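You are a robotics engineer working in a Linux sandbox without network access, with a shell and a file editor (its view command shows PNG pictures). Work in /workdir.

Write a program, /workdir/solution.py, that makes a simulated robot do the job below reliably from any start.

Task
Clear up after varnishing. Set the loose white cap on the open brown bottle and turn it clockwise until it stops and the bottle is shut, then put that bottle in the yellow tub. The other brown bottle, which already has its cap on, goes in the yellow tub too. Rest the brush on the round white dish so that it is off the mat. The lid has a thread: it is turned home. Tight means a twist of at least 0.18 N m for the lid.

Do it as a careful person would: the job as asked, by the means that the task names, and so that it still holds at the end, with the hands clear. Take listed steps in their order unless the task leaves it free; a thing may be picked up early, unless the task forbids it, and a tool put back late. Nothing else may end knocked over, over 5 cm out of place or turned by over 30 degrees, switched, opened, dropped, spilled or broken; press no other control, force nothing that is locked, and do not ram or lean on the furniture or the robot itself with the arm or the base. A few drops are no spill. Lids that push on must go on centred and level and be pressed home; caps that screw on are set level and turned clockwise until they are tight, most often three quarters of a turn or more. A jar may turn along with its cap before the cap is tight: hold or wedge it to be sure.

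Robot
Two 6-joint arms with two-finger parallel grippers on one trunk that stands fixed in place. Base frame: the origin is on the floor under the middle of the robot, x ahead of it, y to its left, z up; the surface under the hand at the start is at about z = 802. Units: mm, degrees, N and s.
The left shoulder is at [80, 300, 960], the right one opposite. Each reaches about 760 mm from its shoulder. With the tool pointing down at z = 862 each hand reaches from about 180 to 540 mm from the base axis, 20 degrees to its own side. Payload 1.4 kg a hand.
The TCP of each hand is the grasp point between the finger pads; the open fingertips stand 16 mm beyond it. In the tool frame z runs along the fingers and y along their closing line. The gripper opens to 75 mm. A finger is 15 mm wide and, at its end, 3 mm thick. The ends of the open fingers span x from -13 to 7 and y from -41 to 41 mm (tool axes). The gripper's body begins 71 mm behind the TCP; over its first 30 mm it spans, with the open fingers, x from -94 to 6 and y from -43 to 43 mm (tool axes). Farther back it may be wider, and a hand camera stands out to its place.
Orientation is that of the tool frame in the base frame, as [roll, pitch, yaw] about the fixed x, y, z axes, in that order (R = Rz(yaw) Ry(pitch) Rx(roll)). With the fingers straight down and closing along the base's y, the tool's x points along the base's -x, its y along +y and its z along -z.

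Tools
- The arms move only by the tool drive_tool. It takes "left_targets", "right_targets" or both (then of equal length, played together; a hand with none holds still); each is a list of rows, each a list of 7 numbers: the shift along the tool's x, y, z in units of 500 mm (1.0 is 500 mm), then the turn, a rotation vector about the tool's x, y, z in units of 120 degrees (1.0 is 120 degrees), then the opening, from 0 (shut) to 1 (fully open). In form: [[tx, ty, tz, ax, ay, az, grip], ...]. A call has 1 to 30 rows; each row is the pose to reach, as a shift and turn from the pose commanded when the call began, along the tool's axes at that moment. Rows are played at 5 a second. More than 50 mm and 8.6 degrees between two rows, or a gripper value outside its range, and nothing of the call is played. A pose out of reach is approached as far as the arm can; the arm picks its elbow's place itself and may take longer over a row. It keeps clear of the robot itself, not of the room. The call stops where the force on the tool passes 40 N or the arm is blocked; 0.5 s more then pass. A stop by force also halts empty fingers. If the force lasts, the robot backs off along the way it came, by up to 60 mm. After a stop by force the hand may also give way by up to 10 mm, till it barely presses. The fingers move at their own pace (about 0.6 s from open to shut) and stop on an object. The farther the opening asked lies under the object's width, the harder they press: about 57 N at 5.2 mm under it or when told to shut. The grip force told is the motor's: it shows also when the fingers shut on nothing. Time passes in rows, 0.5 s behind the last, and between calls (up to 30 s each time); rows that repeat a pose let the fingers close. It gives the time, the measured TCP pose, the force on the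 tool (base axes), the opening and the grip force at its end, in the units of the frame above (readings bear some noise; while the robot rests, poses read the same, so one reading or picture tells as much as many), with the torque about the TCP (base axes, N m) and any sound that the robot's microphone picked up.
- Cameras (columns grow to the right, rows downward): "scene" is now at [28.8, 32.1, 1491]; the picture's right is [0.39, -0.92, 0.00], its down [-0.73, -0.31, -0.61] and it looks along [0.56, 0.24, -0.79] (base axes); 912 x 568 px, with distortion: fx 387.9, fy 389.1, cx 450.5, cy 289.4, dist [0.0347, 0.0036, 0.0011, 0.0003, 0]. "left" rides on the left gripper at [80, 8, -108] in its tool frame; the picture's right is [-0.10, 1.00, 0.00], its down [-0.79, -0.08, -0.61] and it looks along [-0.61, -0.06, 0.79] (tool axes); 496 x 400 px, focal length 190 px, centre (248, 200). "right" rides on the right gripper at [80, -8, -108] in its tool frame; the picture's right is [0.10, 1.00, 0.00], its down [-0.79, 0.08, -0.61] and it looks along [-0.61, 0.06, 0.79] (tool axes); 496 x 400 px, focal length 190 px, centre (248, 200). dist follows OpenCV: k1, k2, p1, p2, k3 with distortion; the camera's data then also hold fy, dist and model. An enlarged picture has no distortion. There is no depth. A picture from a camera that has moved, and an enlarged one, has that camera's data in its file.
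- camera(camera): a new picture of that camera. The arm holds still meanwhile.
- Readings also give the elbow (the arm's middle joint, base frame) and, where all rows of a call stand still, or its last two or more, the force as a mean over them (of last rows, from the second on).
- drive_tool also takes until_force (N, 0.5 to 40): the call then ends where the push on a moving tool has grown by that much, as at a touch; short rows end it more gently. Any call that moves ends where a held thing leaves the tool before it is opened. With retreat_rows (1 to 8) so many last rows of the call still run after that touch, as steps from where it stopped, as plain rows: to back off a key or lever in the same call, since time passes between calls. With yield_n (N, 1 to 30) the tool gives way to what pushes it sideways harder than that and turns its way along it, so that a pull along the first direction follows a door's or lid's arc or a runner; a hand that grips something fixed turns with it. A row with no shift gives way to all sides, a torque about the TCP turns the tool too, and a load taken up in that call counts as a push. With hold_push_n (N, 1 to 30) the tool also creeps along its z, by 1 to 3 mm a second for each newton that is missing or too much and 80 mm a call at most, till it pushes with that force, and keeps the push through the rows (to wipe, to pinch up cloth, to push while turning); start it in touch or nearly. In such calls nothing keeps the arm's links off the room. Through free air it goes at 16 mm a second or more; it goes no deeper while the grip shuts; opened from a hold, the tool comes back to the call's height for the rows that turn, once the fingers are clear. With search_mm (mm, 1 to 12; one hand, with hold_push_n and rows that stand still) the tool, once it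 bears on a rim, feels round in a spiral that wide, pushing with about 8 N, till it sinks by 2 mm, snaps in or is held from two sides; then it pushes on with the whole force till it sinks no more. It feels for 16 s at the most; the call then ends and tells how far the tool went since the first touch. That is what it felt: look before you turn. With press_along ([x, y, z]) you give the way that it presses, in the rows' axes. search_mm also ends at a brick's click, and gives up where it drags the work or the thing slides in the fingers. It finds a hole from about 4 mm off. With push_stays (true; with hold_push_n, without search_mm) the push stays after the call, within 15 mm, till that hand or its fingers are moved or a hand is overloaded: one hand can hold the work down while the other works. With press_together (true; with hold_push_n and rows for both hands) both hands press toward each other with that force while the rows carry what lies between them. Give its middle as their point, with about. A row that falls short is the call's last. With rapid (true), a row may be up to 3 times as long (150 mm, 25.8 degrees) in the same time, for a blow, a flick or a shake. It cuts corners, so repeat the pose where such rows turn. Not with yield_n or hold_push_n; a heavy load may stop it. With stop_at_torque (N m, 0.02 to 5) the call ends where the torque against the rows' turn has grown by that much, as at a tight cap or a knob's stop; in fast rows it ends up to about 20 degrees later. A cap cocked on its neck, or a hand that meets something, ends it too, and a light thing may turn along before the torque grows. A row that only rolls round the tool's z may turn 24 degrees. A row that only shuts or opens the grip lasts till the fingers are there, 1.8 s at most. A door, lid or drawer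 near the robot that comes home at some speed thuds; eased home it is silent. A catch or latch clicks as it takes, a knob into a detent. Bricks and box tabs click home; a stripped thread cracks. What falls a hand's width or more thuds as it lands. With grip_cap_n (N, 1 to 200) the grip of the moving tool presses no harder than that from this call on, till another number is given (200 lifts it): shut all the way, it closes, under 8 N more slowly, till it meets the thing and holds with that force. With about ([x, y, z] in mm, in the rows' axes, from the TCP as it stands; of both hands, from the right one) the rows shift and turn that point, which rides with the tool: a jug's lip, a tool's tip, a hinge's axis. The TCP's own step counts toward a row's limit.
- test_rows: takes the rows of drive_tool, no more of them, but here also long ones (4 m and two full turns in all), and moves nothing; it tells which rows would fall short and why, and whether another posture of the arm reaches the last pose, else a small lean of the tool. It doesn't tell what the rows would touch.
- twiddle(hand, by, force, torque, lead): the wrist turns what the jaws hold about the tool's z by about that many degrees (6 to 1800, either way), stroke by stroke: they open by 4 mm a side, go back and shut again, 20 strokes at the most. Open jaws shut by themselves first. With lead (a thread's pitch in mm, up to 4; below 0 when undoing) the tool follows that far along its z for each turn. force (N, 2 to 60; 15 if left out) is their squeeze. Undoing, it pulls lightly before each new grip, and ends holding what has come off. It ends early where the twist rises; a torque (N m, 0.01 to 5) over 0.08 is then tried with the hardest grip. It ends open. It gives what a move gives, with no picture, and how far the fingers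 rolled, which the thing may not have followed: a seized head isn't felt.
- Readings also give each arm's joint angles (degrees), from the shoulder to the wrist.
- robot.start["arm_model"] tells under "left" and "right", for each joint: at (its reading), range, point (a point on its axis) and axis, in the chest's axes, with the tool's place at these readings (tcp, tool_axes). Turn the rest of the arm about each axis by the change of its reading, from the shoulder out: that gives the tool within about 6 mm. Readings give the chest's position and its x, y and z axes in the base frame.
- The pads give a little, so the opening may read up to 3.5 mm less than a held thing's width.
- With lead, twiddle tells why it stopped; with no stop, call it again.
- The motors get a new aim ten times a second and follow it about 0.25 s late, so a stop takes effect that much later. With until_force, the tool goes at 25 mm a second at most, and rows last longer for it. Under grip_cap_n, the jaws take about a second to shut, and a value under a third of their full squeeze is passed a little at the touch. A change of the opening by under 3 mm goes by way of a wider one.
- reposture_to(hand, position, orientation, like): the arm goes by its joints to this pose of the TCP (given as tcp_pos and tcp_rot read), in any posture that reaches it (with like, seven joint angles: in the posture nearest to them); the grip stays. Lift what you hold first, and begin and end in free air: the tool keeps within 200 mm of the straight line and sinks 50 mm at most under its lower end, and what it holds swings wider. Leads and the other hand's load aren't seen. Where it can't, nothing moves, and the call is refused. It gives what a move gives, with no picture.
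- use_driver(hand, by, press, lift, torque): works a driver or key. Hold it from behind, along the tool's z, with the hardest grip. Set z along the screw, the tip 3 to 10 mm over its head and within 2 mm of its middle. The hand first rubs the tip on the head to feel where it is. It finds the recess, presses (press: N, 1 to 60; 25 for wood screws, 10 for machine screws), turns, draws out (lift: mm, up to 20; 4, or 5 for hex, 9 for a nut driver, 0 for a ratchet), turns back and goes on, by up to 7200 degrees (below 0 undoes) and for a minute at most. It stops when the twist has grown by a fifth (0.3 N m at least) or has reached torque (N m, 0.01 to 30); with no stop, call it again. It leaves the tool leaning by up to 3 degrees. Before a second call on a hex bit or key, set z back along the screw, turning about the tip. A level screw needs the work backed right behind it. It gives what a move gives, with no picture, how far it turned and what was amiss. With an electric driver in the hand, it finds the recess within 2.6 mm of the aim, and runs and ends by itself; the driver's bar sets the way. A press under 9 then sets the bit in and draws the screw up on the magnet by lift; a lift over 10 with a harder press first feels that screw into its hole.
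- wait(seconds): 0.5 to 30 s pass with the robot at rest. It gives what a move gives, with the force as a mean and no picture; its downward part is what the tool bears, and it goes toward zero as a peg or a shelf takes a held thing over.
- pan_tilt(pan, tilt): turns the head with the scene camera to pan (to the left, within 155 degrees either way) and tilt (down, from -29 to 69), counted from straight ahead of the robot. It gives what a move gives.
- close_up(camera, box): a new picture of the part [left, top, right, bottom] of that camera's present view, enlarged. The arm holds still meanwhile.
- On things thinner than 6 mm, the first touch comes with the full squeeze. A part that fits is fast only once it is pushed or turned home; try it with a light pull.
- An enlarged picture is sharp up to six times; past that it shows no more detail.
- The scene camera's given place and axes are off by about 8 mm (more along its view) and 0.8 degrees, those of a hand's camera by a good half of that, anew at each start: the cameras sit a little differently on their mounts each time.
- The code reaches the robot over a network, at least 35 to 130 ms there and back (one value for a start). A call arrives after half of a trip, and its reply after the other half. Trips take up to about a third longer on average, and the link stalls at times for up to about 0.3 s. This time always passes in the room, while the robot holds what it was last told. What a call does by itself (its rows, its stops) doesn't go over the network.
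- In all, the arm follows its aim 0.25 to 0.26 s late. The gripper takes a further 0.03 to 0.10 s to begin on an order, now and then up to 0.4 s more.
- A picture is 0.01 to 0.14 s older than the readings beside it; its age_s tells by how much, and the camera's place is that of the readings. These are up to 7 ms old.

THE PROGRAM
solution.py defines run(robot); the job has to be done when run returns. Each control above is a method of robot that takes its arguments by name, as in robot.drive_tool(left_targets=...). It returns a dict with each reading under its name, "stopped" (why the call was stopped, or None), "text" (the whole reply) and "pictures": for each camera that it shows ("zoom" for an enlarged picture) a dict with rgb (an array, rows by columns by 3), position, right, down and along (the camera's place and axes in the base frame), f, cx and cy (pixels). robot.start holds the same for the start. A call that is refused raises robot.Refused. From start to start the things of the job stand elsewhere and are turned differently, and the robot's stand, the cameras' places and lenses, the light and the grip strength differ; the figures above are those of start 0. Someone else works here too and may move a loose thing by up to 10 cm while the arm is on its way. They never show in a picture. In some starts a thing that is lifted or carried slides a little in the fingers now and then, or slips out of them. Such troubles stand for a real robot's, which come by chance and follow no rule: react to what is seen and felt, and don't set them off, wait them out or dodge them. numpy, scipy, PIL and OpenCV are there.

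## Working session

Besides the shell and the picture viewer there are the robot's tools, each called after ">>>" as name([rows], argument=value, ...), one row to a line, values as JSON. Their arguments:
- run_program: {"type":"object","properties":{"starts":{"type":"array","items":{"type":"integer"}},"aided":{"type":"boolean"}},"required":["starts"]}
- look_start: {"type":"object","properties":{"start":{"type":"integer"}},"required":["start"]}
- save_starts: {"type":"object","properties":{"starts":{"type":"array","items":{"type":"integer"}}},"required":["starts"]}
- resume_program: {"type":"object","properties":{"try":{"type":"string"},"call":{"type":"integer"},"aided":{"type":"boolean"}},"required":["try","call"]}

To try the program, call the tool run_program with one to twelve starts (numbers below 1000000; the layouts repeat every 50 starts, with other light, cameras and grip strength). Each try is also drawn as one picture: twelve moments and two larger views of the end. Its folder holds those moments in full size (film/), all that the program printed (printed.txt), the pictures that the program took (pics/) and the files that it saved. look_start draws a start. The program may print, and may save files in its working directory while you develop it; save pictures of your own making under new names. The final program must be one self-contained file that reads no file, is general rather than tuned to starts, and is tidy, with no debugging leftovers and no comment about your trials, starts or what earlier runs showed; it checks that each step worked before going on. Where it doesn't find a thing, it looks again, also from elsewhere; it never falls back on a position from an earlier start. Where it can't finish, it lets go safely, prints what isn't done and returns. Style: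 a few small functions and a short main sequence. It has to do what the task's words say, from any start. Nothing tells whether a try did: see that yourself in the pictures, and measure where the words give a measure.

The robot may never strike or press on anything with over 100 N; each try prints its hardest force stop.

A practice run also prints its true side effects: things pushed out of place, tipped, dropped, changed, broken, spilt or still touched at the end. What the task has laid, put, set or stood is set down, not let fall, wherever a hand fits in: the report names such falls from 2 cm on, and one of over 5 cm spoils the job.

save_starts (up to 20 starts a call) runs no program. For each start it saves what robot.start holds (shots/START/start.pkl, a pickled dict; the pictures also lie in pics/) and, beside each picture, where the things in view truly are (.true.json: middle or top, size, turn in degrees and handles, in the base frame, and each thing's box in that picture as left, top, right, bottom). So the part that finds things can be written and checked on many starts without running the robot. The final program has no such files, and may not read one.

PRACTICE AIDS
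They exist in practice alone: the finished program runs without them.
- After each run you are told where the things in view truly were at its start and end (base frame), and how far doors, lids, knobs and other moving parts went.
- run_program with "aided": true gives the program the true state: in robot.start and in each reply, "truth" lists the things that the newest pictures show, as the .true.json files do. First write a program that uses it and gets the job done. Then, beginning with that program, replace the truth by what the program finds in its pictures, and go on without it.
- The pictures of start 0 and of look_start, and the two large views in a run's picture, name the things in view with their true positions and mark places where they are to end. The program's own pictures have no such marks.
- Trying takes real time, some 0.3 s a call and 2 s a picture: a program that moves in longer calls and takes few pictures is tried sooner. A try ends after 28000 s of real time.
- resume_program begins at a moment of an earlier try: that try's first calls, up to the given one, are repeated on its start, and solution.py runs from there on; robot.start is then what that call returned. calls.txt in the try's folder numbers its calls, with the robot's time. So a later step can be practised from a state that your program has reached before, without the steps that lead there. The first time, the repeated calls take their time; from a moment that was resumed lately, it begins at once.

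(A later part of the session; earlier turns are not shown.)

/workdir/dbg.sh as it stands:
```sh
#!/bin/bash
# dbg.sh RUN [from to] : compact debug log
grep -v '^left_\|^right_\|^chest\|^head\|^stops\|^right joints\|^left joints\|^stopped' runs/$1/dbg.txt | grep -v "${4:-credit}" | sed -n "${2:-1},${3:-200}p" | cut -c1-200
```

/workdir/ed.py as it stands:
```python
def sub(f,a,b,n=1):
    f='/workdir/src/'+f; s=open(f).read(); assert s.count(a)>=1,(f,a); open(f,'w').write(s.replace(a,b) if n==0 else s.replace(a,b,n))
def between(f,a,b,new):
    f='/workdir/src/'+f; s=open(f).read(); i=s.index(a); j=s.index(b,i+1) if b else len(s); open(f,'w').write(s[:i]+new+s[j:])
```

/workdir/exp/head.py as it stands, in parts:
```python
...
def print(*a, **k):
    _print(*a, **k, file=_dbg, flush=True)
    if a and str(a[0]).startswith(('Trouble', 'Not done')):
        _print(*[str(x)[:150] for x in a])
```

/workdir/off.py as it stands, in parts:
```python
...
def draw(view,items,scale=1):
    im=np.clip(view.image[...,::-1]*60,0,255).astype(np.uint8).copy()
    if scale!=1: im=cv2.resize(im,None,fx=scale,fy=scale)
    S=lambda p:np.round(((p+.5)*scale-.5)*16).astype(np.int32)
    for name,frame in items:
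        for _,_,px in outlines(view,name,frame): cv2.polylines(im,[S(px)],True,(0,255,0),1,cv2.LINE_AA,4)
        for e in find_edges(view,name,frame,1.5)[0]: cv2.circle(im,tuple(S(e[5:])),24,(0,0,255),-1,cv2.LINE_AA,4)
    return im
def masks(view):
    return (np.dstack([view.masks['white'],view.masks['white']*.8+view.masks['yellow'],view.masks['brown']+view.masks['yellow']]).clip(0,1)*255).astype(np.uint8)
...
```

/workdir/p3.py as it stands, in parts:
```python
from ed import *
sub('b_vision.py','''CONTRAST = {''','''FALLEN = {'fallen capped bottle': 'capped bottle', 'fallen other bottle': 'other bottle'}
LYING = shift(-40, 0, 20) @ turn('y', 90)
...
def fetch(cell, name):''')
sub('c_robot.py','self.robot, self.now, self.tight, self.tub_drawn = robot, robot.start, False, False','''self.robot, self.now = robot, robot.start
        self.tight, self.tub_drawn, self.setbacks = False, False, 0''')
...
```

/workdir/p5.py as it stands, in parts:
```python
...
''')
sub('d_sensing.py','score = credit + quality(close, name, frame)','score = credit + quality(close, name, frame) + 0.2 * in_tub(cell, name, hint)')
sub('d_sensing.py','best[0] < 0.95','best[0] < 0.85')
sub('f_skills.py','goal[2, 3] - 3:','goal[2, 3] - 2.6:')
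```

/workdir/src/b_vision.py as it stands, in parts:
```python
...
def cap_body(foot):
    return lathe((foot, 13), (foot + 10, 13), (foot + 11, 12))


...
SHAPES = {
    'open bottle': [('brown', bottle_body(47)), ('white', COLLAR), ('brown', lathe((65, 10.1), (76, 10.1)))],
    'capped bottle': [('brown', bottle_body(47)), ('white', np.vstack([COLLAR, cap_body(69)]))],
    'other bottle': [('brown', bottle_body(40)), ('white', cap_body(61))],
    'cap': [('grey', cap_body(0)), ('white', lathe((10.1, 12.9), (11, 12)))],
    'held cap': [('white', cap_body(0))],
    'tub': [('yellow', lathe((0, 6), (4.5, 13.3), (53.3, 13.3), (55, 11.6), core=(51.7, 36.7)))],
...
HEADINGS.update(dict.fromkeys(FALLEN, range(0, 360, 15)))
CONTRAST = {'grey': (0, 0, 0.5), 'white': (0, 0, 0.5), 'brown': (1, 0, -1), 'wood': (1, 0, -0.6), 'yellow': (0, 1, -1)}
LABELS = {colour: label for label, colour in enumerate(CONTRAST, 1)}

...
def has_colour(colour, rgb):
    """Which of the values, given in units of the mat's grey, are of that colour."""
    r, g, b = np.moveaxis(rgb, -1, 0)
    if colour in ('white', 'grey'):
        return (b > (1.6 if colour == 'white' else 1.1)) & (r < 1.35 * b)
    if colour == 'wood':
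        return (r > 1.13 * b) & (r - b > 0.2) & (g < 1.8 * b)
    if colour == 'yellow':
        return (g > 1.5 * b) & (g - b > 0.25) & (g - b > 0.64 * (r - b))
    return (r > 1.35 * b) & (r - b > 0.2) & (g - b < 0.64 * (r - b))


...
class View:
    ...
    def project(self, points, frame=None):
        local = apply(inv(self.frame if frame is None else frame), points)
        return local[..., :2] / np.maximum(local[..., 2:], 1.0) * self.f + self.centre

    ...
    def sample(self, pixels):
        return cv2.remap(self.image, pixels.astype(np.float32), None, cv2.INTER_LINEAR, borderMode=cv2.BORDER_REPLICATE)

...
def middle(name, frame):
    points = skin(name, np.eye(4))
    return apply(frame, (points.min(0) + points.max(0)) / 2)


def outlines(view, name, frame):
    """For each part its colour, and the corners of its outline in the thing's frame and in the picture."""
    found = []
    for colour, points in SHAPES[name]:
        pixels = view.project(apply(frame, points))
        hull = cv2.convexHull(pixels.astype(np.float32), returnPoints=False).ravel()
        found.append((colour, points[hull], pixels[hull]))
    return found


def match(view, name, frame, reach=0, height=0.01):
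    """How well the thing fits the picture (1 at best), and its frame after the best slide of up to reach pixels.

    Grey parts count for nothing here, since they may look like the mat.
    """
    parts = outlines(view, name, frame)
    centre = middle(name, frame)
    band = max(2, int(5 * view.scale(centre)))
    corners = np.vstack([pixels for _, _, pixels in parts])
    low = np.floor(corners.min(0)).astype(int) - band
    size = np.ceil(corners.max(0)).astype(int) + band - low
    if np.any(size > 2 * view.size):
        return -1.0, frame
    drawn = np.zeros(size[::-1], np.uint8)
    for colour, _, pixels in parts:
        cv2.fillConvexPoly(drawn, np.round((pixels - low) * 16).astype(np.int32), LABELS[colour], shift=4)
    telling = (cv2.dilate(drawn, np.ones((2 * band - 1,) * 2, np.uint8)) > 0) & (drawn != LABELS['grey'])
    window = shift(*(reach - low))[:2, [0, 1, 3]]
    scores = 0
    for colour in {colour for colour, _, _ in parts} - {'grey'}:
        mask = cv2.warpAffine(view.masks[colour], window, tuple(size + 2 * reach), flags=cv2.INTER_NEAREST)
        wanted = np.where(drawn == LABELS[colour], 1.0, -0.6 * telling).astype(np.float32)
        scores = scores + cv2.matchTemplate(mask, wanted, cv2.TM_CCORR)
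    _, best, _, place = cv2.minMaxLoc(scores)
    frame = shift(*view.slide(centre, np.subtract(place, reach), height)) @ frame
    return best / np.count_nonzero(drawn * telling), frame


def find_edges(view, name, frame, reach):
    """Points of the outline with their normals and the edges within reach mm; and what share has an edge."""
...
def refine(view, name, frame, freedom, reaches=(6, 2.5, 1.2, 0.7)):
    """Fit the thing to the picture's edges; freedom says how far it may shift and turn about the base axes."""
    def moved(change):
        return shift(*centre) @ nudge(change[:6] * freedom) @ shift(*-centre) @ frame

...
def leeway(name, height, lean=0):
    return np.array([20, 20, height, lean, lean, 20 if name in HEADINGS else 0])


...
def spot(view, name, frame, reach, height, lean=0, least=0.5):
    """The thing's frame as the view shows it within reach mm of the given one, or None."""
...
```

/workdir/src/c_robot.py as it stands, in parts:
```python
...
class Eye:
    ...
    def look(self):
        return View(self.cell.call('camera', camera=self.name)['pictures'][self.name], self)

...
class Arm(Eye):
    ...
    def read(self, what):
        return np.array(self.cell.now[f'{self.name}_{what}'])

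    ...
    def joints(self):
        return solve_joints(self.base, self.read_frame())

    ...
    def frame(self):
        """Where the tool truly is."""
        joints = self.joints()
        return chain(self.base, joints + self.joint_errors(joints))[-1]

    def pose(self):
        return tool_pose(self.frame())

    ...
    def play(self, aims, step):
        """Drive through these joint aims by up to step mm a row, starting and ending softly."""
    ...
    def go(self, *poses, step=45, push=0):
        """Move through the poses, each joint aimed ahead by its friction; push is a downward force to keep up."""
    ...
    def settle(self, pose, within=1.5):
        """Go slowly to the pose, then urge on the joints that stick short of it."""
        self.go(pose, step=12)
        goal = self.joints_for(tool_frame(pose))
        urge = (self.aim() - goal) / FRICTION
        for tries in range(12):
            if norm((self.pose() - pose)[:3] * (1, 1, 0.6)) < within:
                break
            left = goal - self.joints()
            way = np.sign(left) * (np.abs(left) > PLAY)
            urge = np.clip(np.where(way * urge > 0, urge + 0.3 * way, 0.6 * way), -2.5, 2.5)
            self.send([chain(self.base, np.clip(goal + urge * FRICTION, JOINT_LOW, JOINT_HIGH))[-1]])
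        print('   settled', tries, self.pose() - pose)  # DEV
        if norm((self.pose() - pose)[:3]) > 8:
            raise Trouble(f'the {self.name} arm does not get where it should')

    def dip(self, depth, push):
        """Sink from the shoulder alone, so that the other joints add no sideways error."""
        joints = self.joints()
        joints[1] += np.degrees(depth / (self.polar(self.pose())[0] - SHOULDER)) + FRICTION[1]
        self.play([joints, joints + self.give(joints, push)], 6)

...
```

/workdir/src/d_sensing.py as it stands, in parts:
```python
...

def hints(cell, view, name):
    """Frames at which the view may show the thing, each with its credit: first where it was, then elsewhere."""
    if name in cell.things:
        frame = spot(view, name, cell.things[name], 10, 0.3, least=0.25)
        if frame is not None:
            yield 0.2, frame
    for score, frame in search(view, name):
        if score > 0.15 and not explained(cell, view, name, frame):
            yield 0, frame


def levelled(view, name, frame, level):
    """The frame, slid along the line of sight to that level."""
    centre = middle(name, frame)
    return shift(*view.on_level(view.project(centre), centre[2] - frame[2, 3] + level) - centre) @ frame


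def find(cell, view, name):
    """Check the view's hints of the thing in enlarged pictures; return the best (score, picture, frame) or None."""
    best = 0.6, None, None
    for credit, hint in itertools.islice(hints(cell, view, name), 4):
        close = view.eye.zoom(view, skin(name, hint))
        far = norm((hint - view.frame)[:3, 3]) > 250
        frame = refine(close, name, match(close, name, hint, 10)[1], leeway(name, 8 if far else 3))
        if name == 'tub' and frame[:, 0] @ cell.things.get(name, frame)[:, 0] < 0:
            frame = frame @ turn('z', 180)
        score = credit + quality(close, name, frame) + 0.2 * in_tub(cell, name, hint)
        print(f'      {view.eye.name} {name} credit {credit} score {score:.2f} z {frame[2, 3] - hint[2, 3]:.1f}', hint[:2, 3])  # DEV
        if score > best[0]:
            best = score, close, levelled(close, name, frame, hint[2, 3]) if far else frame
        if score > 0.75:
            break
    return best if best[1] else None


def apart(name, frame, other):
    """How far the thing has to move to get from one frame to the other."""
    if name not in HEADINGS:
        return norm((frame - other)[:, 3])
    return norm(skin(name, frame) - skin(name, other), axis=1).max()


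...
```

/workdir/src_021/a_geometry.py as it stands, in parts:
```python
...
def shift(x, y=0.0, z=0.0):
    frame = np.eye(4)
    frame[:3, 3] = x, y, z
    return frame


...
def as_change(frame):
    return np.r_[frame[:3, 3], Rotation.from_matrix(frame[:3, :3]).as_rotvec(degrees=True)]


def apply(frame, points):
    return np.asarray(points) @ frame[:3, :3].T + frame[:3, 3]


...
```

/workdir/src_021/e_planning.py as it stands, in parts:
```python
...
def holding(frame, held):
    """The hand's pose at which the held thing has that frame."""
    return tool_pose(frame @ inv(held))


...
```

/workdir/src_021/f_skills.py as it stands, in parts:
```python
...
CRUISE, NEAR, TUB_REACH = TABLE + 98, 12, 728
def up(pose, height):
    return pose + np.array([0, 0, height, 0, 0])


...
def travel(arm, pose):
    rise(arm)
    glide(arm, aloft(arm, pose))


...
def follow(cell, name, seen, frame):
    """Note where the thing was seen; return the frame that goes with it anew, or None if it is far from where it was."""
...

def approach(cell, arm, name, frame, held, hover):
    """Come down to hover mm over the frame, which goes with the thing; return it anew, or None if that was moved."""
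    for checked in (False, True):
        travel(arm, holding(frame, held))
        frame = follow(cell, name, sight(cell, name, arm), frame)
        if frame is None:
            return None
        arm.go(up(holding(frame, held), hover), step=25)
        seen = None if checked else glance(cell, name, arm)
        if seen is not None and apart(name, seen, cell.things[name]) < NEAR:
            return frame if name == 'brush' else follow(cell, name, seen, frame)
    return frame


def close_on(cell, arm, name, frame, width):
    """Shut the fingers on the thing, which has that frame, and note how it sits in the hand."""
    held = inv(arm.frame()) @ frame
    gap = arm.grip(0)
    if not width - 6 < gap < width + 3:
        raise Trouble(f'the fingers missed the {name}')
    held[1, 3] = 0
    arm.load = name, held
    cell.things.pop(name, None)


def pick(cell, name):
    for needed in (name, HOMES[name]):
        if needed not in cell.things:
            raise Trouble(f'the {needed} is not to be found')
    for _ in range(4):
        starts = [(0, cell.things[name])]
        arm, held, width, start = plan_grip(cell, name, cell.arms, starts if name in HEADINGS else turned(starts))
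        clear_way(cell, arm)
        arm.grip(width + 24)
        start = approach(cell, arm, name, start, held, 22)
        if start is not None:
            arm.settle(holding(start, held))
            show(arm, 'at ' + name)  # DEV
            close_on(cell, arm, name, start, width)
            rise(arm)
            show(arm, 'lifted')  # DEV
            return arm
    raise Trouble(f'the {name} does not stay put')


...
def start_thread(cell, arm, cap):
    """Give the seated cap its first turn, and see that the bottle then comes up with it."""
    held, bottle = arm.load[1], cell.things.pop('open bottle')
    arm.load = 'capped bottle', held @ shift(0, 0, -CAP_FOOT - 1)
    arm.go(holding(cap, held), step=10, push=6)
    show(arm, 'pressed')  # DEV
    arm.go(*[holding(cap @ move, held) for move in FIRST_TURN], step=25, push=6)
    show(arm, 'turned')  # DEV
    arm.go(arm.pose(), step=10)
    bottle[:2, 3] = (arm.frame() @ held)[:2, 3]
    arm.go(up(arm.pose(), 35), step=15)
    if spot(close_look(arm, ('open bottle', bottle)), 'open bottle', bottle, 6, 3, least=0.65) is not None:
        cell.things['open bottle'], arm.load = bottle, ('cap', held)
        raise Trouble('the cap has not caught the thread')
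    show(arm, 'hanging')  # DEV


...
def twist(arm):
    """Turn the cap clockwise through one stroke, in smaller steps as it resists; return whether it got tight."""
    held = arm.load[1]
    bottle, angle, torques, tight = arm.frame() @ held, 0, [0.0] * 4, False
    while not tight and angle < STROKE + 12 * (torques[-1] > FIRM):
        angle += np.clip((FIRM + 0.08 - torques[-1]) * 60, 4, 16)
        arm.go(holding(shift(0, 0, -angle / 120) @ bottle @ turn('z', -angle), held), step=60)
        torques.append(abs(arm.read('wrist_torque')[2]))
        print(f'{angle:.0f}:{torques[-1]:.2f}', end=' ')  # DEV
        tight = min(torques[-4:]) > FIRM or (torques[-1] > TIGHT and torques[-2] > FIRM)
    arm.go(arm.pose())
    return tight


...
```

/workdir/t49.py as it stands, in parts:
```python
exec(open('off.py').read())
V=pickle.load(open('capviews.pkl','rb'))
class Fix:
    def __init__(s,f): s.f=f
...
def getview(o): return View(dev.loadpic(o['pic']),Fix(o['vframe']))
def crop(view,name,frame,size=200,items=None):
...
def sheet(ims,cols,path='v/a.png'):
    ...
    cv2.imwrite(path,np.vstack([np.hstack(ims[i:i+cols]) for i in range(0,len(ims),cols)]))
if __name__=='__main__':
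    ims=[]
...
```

```bash
cd /workdir && cat > t52.py <<'E'
exec(open('t49.py').read().split("if __name__")[0])
rng=np.random.default_rng(0); ims=[]
for i,o in enumerate(V):
    if o['kind']!='held': continue
    view=getview(o); out=f"{i} {o['d'][5:]} {o['tilt']:.0f}"
    px=view.project(middle('held cap',o['frame']))
    if px[1]>330: continue
    r,g,b=np.moveaxis(view.image,-1,0)
    for thr in(1.6,1.4,1.25):
        view.masks['white']=((b>thr)&(r<1.35*b)).astype(np.float32); R=[]
        for k in range(5):
            f=o['frame']@shift(*rng.uniform(-4,4,3)*(1,.3,.5)*(k>0))
            s=spot(view,'held cap',f,8,3,lean=4,least=-1)
            R.append([*as_change(inv(o['frame'])@s)[:5],match(view,'held cap',s)[0],find_edges(view,'held cap',s,1.5)[1]])
            if k==0 and thr==1.4: im=crop(view,'cap',s,200,[('held cap',s)]); cv2.putText(im,f"{i}",(2,12),0,.42,(0,255,255),1); ims.append(im)
        R=np.array(R); out+=f" | {R[0,:3].round(1)} sp{np.ptp(R[:,:3],axis=0).max():.1f} q{R[0,5]:.2f},{R[0,6]:.2f}"
    print(out,f'b {view.sample(px[None,None])[0,0,2]:.2f}')
sheet(ims,7)
for i,o in enumerate(V):
    if o['kind']=='take' and o['tilt']>55:
        view=getview(o); s=spot(view,o['name'],o['frame'],10,4,lean=2,least=-1)
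        print(i,o['d'],o['tilt'].round(),as_change(inv(o['frame'])@s),match(view,o['name'],s)[0],find_edges(view,o['name'],s,1.5)[1])
E
python3 t52.py
```

```text
6 020_start1 44 | [-1.2  1.3  1.8] sp0.9 q0.56,0.85 | [-1.9  1.3  1.9] sp0.8 q0.83,0.83 | [-1.9  1.3  1.9] sp1.0 q0.89,0.83 b 1.49
19 020_start2 30 | [-1.5  0.6  1.3] sp0.5 q0.78,0.94 | [-1.5  0.6  1.3] sp0.2 q0.89,0.94 | [-1.5  0.6  1.3] sp0.1 q0.94,0.94 b 1.95
31 020_start24 20 | [-1.5 -0.3  0.8] sp0.4 q0.92,1.00 | [-1.5 -0.3  0.8] sp0.4 q0.95,1.00 | [-1.5 -0.3  0.8] sp0.2 q0.97,1.00 b 2.20
43 020_start32 44 | [-2.4 -0.6  1. ] sp1.6 q0.88,0.75 | [-2.3 -0.7  1. ] sp0.3 q0.90,0.77 | [-2.4 -0.6  1. ] sp2.4 q0.91,0.75 b 2.34
76 020_start5 10 | [-0.4  0.5  0.6] sp0.5 q0.68,0.81 | [-0.4  0.5  0.6] sp0.4 q0.82,0.81 | [-0.4  0.5  0.6] sp0.4 q0.88,0.81 b 1.87
77 020_start5 10 | [-0.2 -0.1 -0. ] sp0.4 q0.66,0.83 | [-0.1 -0.1 -0.1] sp0.4 q0.79,0.81 | [-0.1 -0.1 -0.1] sp0.5 q0.87,0.81 b 1.80
91 020_start6 37 | [-2.3  0.8  2. ] sp0.4 q0.28,0.90 | [-2.2  0.8  2. ] sp0.2 q0.80,0.88 | [-2.2  0.8  2. ] sp0.5 q0.89,0.88 b 1.51
104 020_start7 37 | [-0.9  0.7 -0.1] sp0.2 q0.75,0.88 | [-0.9  0.7 -0.1] sp0.3 q0.85,0.88 | [-0.9  0.7 -0.1] sp0.5 q0.88,0.88 b 2.00
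117 020_start8 30 | [-2.2  0.8  0.5] sp0.4 q0.79,0.85 | [-2.2  0.8  0.5] sp0.5 q0.89,0.85 | [-2.2  0.8  0.5] sp0.2 q0.93,0.85 b 1.87
128 020_start9 30 | [-2.2  0.4  1.4] sp0.2 q0.55,0.85 | [-2.2  0.4  1.4] sp0.6 q0.80,0.85 | [-2.2  0.4  1.4] sp0.9 q0.89,0.85 b 1.47
140 021_start10 10 | [-0.8  0.6  0.7] sp0.2 q0.53,0.67 | [-1.   0.6  0.8] sp0.4 q0.66,0.67 | [-0.8  0.6  0.6] sp0.2 q0.79,0.65 b 1.71
152 021_start11 37 | [-0.   0.1  1. ] sp1.0 q0.88,0.96 | [-0.   0.1  1. ] sp1.3 q0.94,0.96 | [0.  0.1 1. ] sp1.5 q0.95,0.94 b 2.17
162 021_start12 29 | [-2.7  1.   0.4] sp0.6 q0.76,0.96 | [-2.7  1.   0.4] sp0.6 q0.91,0.96 | [-2.7  1.   0.4] sp0.6 q0.95,0.96 b 1.61
163 021_start12 30 | [ 0.7 -0.4 -1. ] sp0.8 q0.80,0.96 | [ 0.7 -0.4 -1. ] sp0.6 q0.92,0.96 | [ 0.7 -0.4 -1. ] sp0.7 q0.95,0.96 b 1.63
186 021_start14 30 | [-3.1  0.1  1.9] sp0.7 q0.85,0.85 | [-3.1  0.1  1.9] sp1.2 q0.92,0.85 | [-3.7  0.2  2.1] sp1.4 q0.96,0.90 b 2.01
204 021_start15 51 | [-19.1   0.6   2. ] sp0.8 q0.45,0.58 | [-18.9   0.6   1.8] sp0.3 q0.73,0.67 | [-19.6   0.4   1.1] sp1.4 q0.77,0.67 b 1.63
209 021_start17 20 | [-1.1 -0.1  0.7] sp0.4 q0.91,0.96 | [-1.1 -0.1  0.7] sp0.5 q0.95,0.96 | [-1.1 -0.1  0.7] sp0.4 q0.97,0.96 b 2.15
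223 021_start20 30 | [-2.3  0.1  1.2] sp1.4 q0.86,0.94 | [-2.3  0.1  1.2] sp1.2 q0.92,0.94 | [-1.4  0.2  0.7] sp1.1 q0.96,0.92 b 1.85
234 021_start24 20 | [-1.3  0.3 -0. ] sp0.2 q0.92,0.98 | [-1.3  0.3 -0. ] sp0.3 q0.95,0.98 | [-1.3  0.3 -0. ] sp0.1 q0.97,0.98 b 2.22
249 021_start26 30 | [-3.5  0.1  0.8] sp0.3 q0.91,0.98 | [-3.5  0.1  0.8] sp0.6 q0.94,0.98 | [-3.4  0.1  0.7] sp0.8 q0.95,0.98 b 2.21
260 021_start3 37 | [-0.4  0.5  0.8] sp0.2 q0.83,0.98 | [-0.4  0.5  0.8] sp0.7 q0.90,0.98 | [-0.4  0.5  0.8] sp0.7 q0.94,0.98 b 2.20
24 runs/020_start2 72.0 [ 1.52 -1.06  0.04  1.59  0.39  0.  ] 0.5904110124615923 0.4725274725274725
59 runs/020_start39 73.0 [15.24  1.93  1.49 -1.59 -0.03  0.  ] 0.46495650189079984 0.20652173913043478
96 runs/020_start6 58.0 [ 4.36  0.96 -1.58 -0.05  1.8   0.  ] 0.5908450483734619 0.6777777777777778
109 runs/020_start7 58.0 [ 2.45 -0.18 -2.4  -0.31  1.37  0.  ] 0.650973857374173 0.7472527472527473
122 runs/020_start8 58.0 [10.12  1.78  7.03 -0.89  1.92  0.  ] 0.5393008960371515 0.25555555555555554
133 runs/020_start9 58.0 [ 2.33 -0.05 -0.28 -0.31  0.81  0.  ] 0.7074679910318528 0.5604395604395604
157 runs/021_start11 65.0 [ 2.68 -0.83 -0.15  0.1   0.42  0.  ] 0.6930184811150242 0.4945054945054945
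168 runs/021_start12 58.0 [ 5.06 -0.61  1.17 -0.92  0.91  0.  ] 0.6753562866674107 0.6333333333333333
191 runs/021_start14 65.0 [4.56 1.22 2.56 0.8  1.13 0.  ] 0.7699342859273364 0.41304347826086957
192 runs/021_start14 66.0 [ 8.21  0.56  2.22 -8.19 -1.72  0.  ] 0.7662833915933023 0.3804347826086957
214 runs/021_start17 65.0 [ 0.2  -1.94  2.91 -1.29  0.78  0.  ] 0.6307872799838238 0.5604395604395604
228 runs/021_start20 58.0 [1.79 0.17 0.23 0.38 2.16 0.  ] 0.8058407636501639 0.7444444444444445
265 runs/021_start3 72.0 [ 3.34 -1.66  1.52 -2.99  1.46  0.  ] 0.5514198856450253 0.4235294117647059
273 runs/021_start39 72.0 [-3.36 -1.47  0.31  2.33 -1.42  0.  ] 0.5248299791811242 0.37209302325581395
```

```bash
cd /workdir && python3 - <<'E'
from ed import *
sub('b_vision.py',"'held cap': [('white', cap_body(0))]","'held cap': [('shaded', cap_body(0))]")
between('b_vision.py',"CONTRAST = {","LABELS =","""PALE = {'white': 1.6, 'shaded': 1.35, 'grey': 1.1}
CONTRAST = {'brown': (1, 0, -1), 'wood': (1, 0, -0.6), 'yellow': (0, 1, -1), **dict.fromkeys(PALE, (0, 0, 0.5))}
""")
sub('b_vision.py',"""    if colour in ('white', 'grey'):
        return (b > (1.6 if colour == 'white' else 1.1)) & (r < 1.35 * b)
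""","""    if colour in PALE:
        return (b > PALE[colour]) & (r < 1.35 * b)
""")
between('b_vision.py',"def outlines(","def match(",'''def outlines(view, name, frame):
    """For each part its colour, and the corners of its outline in the thing's frame and in the picture.

    A bottle's white parts are left out where they are seen against the room instead of the mat.
    """
    found = []
    for colour, points in SHAPES[name]:
        sight = apply(frame, points.mean(0)) - view.frame[:3, 3]
        if colour == 'white' and 'bottle' in name and sight[2] > -0.16 * norm(sight):
            continue
        pixels = view.project(apply(frame, points))
        hull = cv2.convexHull(pixels.astype(np.float32), returnPoints=False).ravel()
        found.append((colour, points[hull], pixels[hull]))
    return found


''')
E
cat > t53.py <<'E'
exec(open('t49.py').read().split("if __name__")[0])
ims=[]
for i,o in enumerate(V):
    if o['kind']=='take' and o['tilt']>40:
        view=getview(o); s=spot(view,o['name'],o['frame'],10,4,lean=2,least=-1)
        print(i,o['d'],o['tilt'].round(),len(outlines(view,o['name'],s)),as_change(inv(o['frame'])@s),(s@shift(0,0,69)-o['frame']@shift(0,0,69))[:3,3],f"{match(view,o['name'],s)[0]:.2f} {find_edges(view,o['name'],s,1.5)[1]:.2f}")
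        im=cv2.resize(draw(view,[(o['name'],s)]),(330,266)); cv2.putText(im,f"{i}",(2,12),0,.42,(0,255,255),1); ims.append(im)
sheet(ims,5)
E
python3 t53.py
```

```text
11 runs/020_start1 50.0 2 [ 2.63 -1.48 -4.41 -0.01  1.06  0.  ] [ 3.9  -1.47 -4.42] 0.77 0.80
24 runs/020_start2 72.0 1 [ 4.21 -0.4  -1.25  1.43  0.98  0.  ] [ 5.39 -2.12 -1.29] 0.69 0.71
36 runs/020_start24 44.0 2 [ 8.35  1.55  1.09 -1.52  0.78  0.  ] [9.28 3.39 1.06] 0.75 0.74
48 runs/020_start32 44.0 2 [ 3.42  1.79 -2.58  1.43  1.16  0.  ] [ 4.81  0.07 -2.61] 0.77 0.67
59 runs/020_start39 73.0 1 [ 2.7  -0.04 -0.16 -0.01  3.08  0.  ] [ 6.41 -0.03 -0.26] 0.56 0.41
69 runs/020_start4 50.0 2 [ 3.33  0.59 -0.6  -1.12  0.8   0.  ] [ 4.3   1.94 -0.62] 0.73 0.76
82 runs/020_start5 44.0 2 [ 1.9  -0.5   0.8  -1.63  1.06  0.  ] [3.18 1.47 0.76] 0.81 0.81
96 runs/020_start6 58.0 1 [ 4.36  1.   -1.56  0.13  1.74  0.  ] [ 6.45  0.85 -1.59] 0.68 0.62
109 runs/020_start7 58.0 1 [ 3.12 -0.01 -2.69 -0.33  0.57  0.  ] [ 3.8   0.39 -2.69] 0.68 0.60
122 runs/020_start8 58.0 1 [12.14  2.29  5.14 -0.55  0.38  0.  ] [12.6   2.95  5.13] 0.59 0.33
133 runs/020_start9 58.0 1 [ 2.97 -0.   -0.86 -0.33  1.11  0.  ] [ 4.3   0.4  -0.87] 0.74 0.58
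145 runs/021_start10 50.0 2 [ 2.46 -0.09  2.68 -0.1   0.62  0.  ] [3.2  0.03 2.67] 0.74 0.82
157 runs/021_start11 65.0 1 [ 4.35 -0.48 -1.45  0.09  1.37  0.  ] [ 6.   -0.59 -1.47] 0.76 0.60
168 runs/021_start12 58.0 1 [ 5.72 -0.44  0.99 -0.68  0.13  0.  ] [5.88 0.37 0.99] 0.72 0.56
191 runs/021_start14 65.0 1 [7.45 2.23 2.25 0.18 0.69 0.  ] [8.28 2.02 2.24] 0.85 0.52
192 runs/021_start14 66.0 1 [-1.44 -1.92  3.17 -2.7  -1.24  0.  ] [-2.94  1.34  3.07] 0.71 0.17
214 runs/021_start17 65.0 1 [ 0.44 -1.83  2.07 -1.43  2.95  0.  ] [ 4.   -0.1   1.95] 0.69 0.73
228 runs/021_start20 58.0 2 [1.79 0.17 0.23 0.38 2.16 0.  ] [ 4.39 -0.3   0.18] 0.81 0.74
239 runs/021_start24 44.0 2 [ 7.27  1.15 -2.13  0.04  1.41  0.  ] [ 8.97  1.1  -2.15] 0.74 0.72
254 runs/021_start26 50.0 2 [ 2.12 -1.02 -2.62  0.77  1.53  0.  ] [ 3.96 -1.95 -2.65] 0.66 0.73
265 runs/021_start3 72.0 1 [ 5.91 -0.52 -0.39  1.68  1.83  0.  ] [ 8.12 -2.54 -0.46] 0.64 0.59
273 runs/021_start39 72.0 1 [-3.55 -1.44 -0.35  1.89  2.45  0.  ] [-0.6  -3.72 -0.45] 0.60 0.45
```

View /workdir/v/a.png

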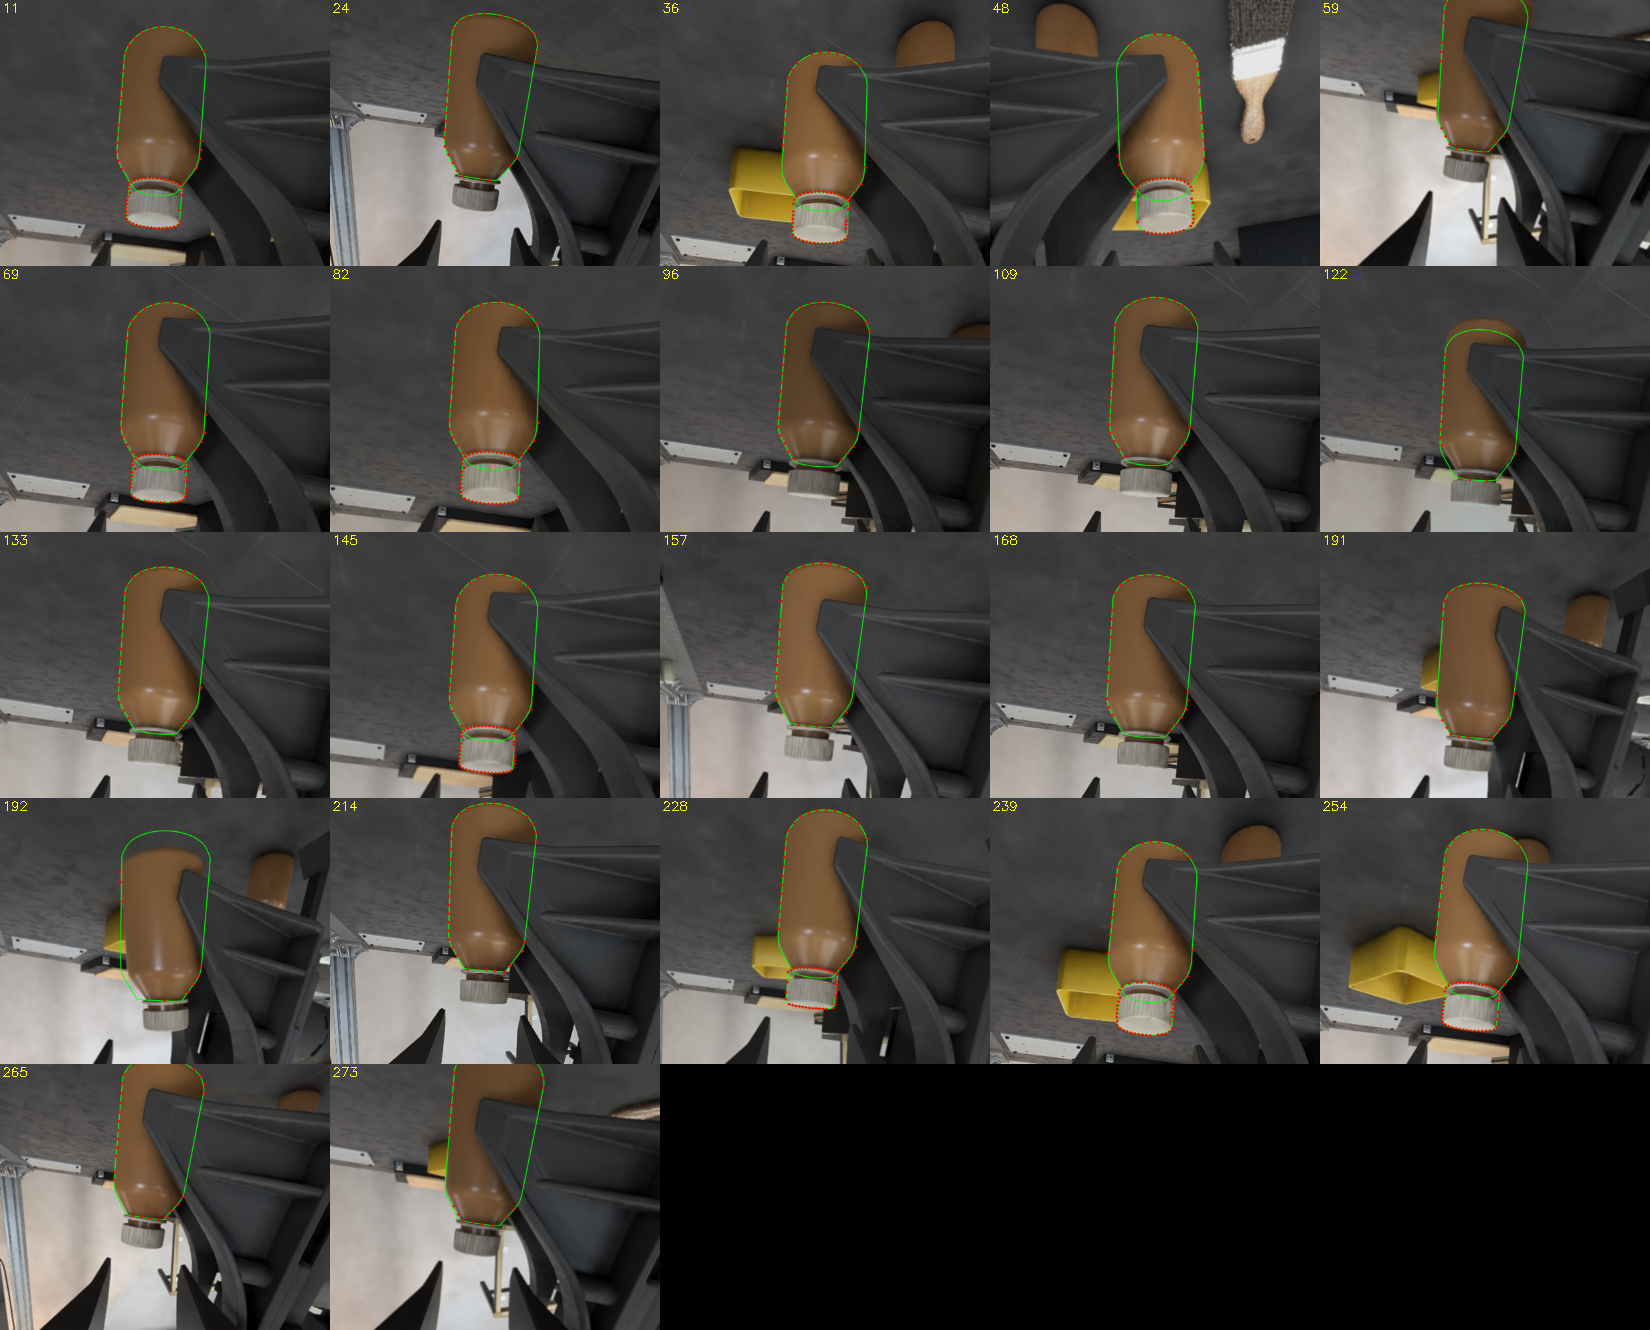

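```bash
cd /workdir && python3 - <<'E'
from ed import *
between('d_sensing.py',"def hints(","    for score, frame in search",'''def close_by(view, frame):
    return norm((frame - view.frame)[:3, 3]) < 250


def hints(cell, view, name):
    """Frames at which the view may show the thing, each with its credit: first where it was, then elsewhere."""
    if name in cell.things:
        frame = spot(view, name, cell.things[name], 10, 2 if close_by(view, cell.things[name]) else 0.3, least=0.25)
        if frame is not None:
            yield 0.2, frame
''')
between('d_sensing.py',"        far = norm((hint","        if name == 'tub' and frame","""        near = close_by(view, hint)
        _, frame = match(close, name, hint, 10, 3 if near else 0.01)
        frame = refine(close, name, frame, leeway(name, 3 if near else 8))
""")
sub('d_sensing.py',"levelled(close, name, frame, hint[2, 3]) if far else frame","frame if near else levelled(close, name, frame, hint[2, 3])")
between('f_skills.py',"def approach(","def close_on",'''def approach(cell, arm, name, frame, held, hover):
    """Come down to hover mm over the frame, which goes with the thing; return it anew, or None if that was moved."""
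    for checked in (False, True):
        travel(arm, holding(frame, held))
        frame = follow(cell, name, sight(cell, name, arm), frame)
        if frame is None:
            return None
        arm.go(up(holding(frame, held), hover), step=25)
        for eye in () if checked else (arm, cell.head):
            found = find(cell, eye.look(), name)
            if found: print(f'   low: {eye.name} sees {name} at', found[2][:3, 3], 'was', cell.things[name][:3, 3])  # DEV
            if found and apart(name, found[2], cell.things[name]) < NEAR:
                return follow(cell, name, found[2], frame) if eye is arm and name != 'brush' else frame
    return frame


''')
sub('f_skills.py',"""            arm.settle(holding(start, held))
""","""            arm.settle(holding(start, held))
            arm.relax()
""")
sub('f_skills.py',"    arm.go(arm.pose(), step=10)\n","    arm.relax()\n")
sub('f_skills.py',"    arm.go(arm.pose())\n","    arm.relax()\n")
sub('c_robot.py',"    def dip(self","""    def relax(self):
        \"\"\"Stop pushing on whatever the hand touches.\"\"\"
        self.play([self.joints()], 12)

    def dip(self""")
sub('c_robot.py',"""            if norm((self.pose() - pose)[:3] * (1, 1, 0.6)) < within:
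""","""            if norm((self.pose() - pose)[:3] * (1, 1, 0.6)) < within or self.read('wrist_force')[2] > 7:
""")
sub('c_robot.py','''then urge on the joints that stick short of it."""''','''then urge on the joints that stick short of it, unless the hand rests on something."""''')
E
grep -n "tub" runs/021_start15/dbg.txt | grep -v credit | cut -c1-170 | head -40; python3 scan.py runs/021_start15 runs/021_start39 | grep -i "tub\|runs" | cut -c1-260
```

```text
24:   stock tub moved 0.2 [759.88  -7.5  800.99]
74:   stock tub moved 0.2 [759.91  -7.51 800.98]
137:   stock tub moved 0.1 [759.89  -7.53 800.97]
195:   stock tub moved 0.4 [760.19  -7.47 800.96]
237:   stock tub moved 0.3 [759.91  -7.54 800.95]
279:   stock tub moved 0.1 [759.9   -7.57 800.94]
322:   stock tub moved 0.0 [759.88  -7.56 800.93]
365:   stock tub moved 0.2 [759.95  -7.57 800.93]
407:   stock tub moved 0.2 [759.87  -7.55 800.92]
449:   stock tub moved 0.1 [759.89  -7.55 800.91]
491:   stock tub moved 0.1 [759.94  -7.57 800.9 ]
521:   left sees tub at [761.19  -5.31 802.19] was [759.94  -7.57 800.9 ]
523:   left sees tub at [760.79  -7.61 803.47] was [761.19  -5.31 802.19]
525:   scene sees tub at [716.53  13.03 803.46] was [728.74   6.46 803.47]
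527:   scene sees tub at [716.58  12.99 803.45] was [716.53  13.03 803.46]
530:   scene sees tub at [716.65  12.78 803.44] was [716.58  12.99 803.45]
534:   stock tub moved 0.9 [716.73  13.05 803.43]
596:   stock tub moved 0.1 [716.69  13.03 803.42]
655:   stock tub moved 0.1 [716.77  13.07 803.41]
678:Not done: the capped bottle belongs at the tub.
runs/021_start15
  501->502 t750.7 drive_tool tub moved 44 [752.0, -9.0, 829.0]->[713.0, 11.0, 829.0] yaw -69.0->-66.0 tilt 0; left hand was 84 off, now left 80 off at [675.  43. 892.] 
runs/021_start39
  173->174 t287.3 drive_tool tub moved 34 [799.0, -123.0, 829.0]->[765.0, -125.0, 829.0] yaw -24.0->-25.0 tilt 0; right hand was 79 off, now right 81 off at [ 715. -149.  888.] 
```

```bash
cd /workdir && ./dbg.sh 021_start15 1 400 "credit\|stock" | tail -48
```

```text
   unseen [('open bottle', 'capped bottle', 'fallen capped bottle')]
Trouble: the capped bottle is not to be found
   at call 293 clock: 425.4
   unseen [('open bottle', 'capped bottle', 'fallen capped bottle')]
Trouble: the capped bottle is not to be found
   at call 331 clock: 484.1
   unseen [('open bottle', 'capped bottle', 'fallen capped bottle')]
Trouble: the capped bottle is not to be found
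   at call 368 clock: 543.4
   unseen [('open bottle', 'capped bottle', 'fallen capped bottle')]
Trouble: the capped bottle is not to be found
   at call 405 clock: 601.5
   unseen [('open bottle', 'capped bottle', 'fallen capped bottle')]
Trouble: the capped bottle is not to be found
   at call 442 clock: 660.1
   unseen [('open bottle', 'capped bottle', 'fallen capped bottle')]
   scene sees other bottle at [523.47  31.24 800.79] was [523.36  31.21 800.82]
   left sees other bottle at [528.34  28.12 801.02] was [523.47  31.24 800.79]
   settled 0 [-0.29  0.32  2.14  0.09 -0.36]
at other bottle t735.1 pose [520.58  32.76 874.82 -29.91  64.64] lag [-0.26  1.09 -0.05 -1.36  0.14  0.3 ] F [-2.1  1.5  1.6] M [0.04 0.06 0.02] gap 49.8  
lifted     t739.2 pose [520.07  33.98 971.47 -29.92  64.3 ] lag [-0.31 -0.58 -0.5  -0.01 -0.31  0.1 ] F [ 0.7 -0.6 -2.7] M [-0.05 -0.06 -0.01] gap 24.4  
   left sees tub at [761.19  -5.31 802.19] was [759.94  -7.57 800.9 ]
   left sees tub at [760.79  -7.61 803.47] was [761.19  -5.31 802.19]
   scene sees tub at [716.53  13.03 803.46] was [728.74   6.46 803.47]
   scene sees tub at [716.58  12.99 803.45] was [716.53  13.03 803.46]
   scene sees tub at [716.65  12.78 803.44] was [716.58  12.99 803.45]
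   settled 5 [-0.52  1.21 -0.94  0.17 -0.29]
set        t771.8 pose [707.03  55.   878.61 -19.53  63.86] lag [-0.18  1.31 -0.07  1.17 -0.07 -0.04] F [-4.2  1.1  0.8] M [ 0.01 -0.04  0.  ] gap 24.4  
   unseen [('open bottle', 'capped bottle', 'fallen capped bottle')]
   scene sees brush at [452.02 222.77 801.05] was [453.05 223.04 801.06]
   left sees brush at [456.34 223.5  799.26] was [452.02 222.77 801.05]
   settled 0 [-1.17  0.25  1.43  0.11 -0.38]
at brush   t857.0 pose [466.03 223.48 820.17   1.86  36.62] lag [-0.28  0.94  0.56 -1.13 -0.28  0.19] F [-0.3  0.1  1.4] M [0.07 0.07 0.  ] gap 62.5  
lifted     t861.5 pose [465.   224.75 916.56   2.16  36.88] lag [-0.21 -0.5  -0.5   0.21  0.01  0.16] F [-1.2 -0.1 -2.3] M [-0.02 -0.06  0.05] gap 36.9  
   left sees dish at [845.86 256.26 800.99] was [614.77 263.66 800.98]
Trouble: there is no free place for the brush
   at call 587 clock: 863.8
Trouble: there is no free place for the brush
Trouble: there is no free place for the brush
Trouble: there is no free place for the brush
   unseen [('open bottle', 'capped bottle', 'fallen capped bottle')]
   scene sees dish at [614.67 263.53 801.  ] was [614.76 263.64 801.  ]
   left sees dish at [618.51 264.12 799.18] was [614.67 263.53 801.  ]
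   settled 1 [ 0.06  0.36  2.15  0.25 -0.06]
set        t959.1 pose [615.59 264.63 847.75   0.5   35.77] lag [-0.02  0.99  0.31  0.19 -0.02  0.18] F [-4.4  0.6  1.1] M [ 0.   -0.09  0.  ] gap 36.9  
   unseen [('open bottle', 'capped bottle', 'fallen capped bottle')]
Not done: the cap belongs at the open bottle.
Not done: the capped bottle belongs at the tub.
```

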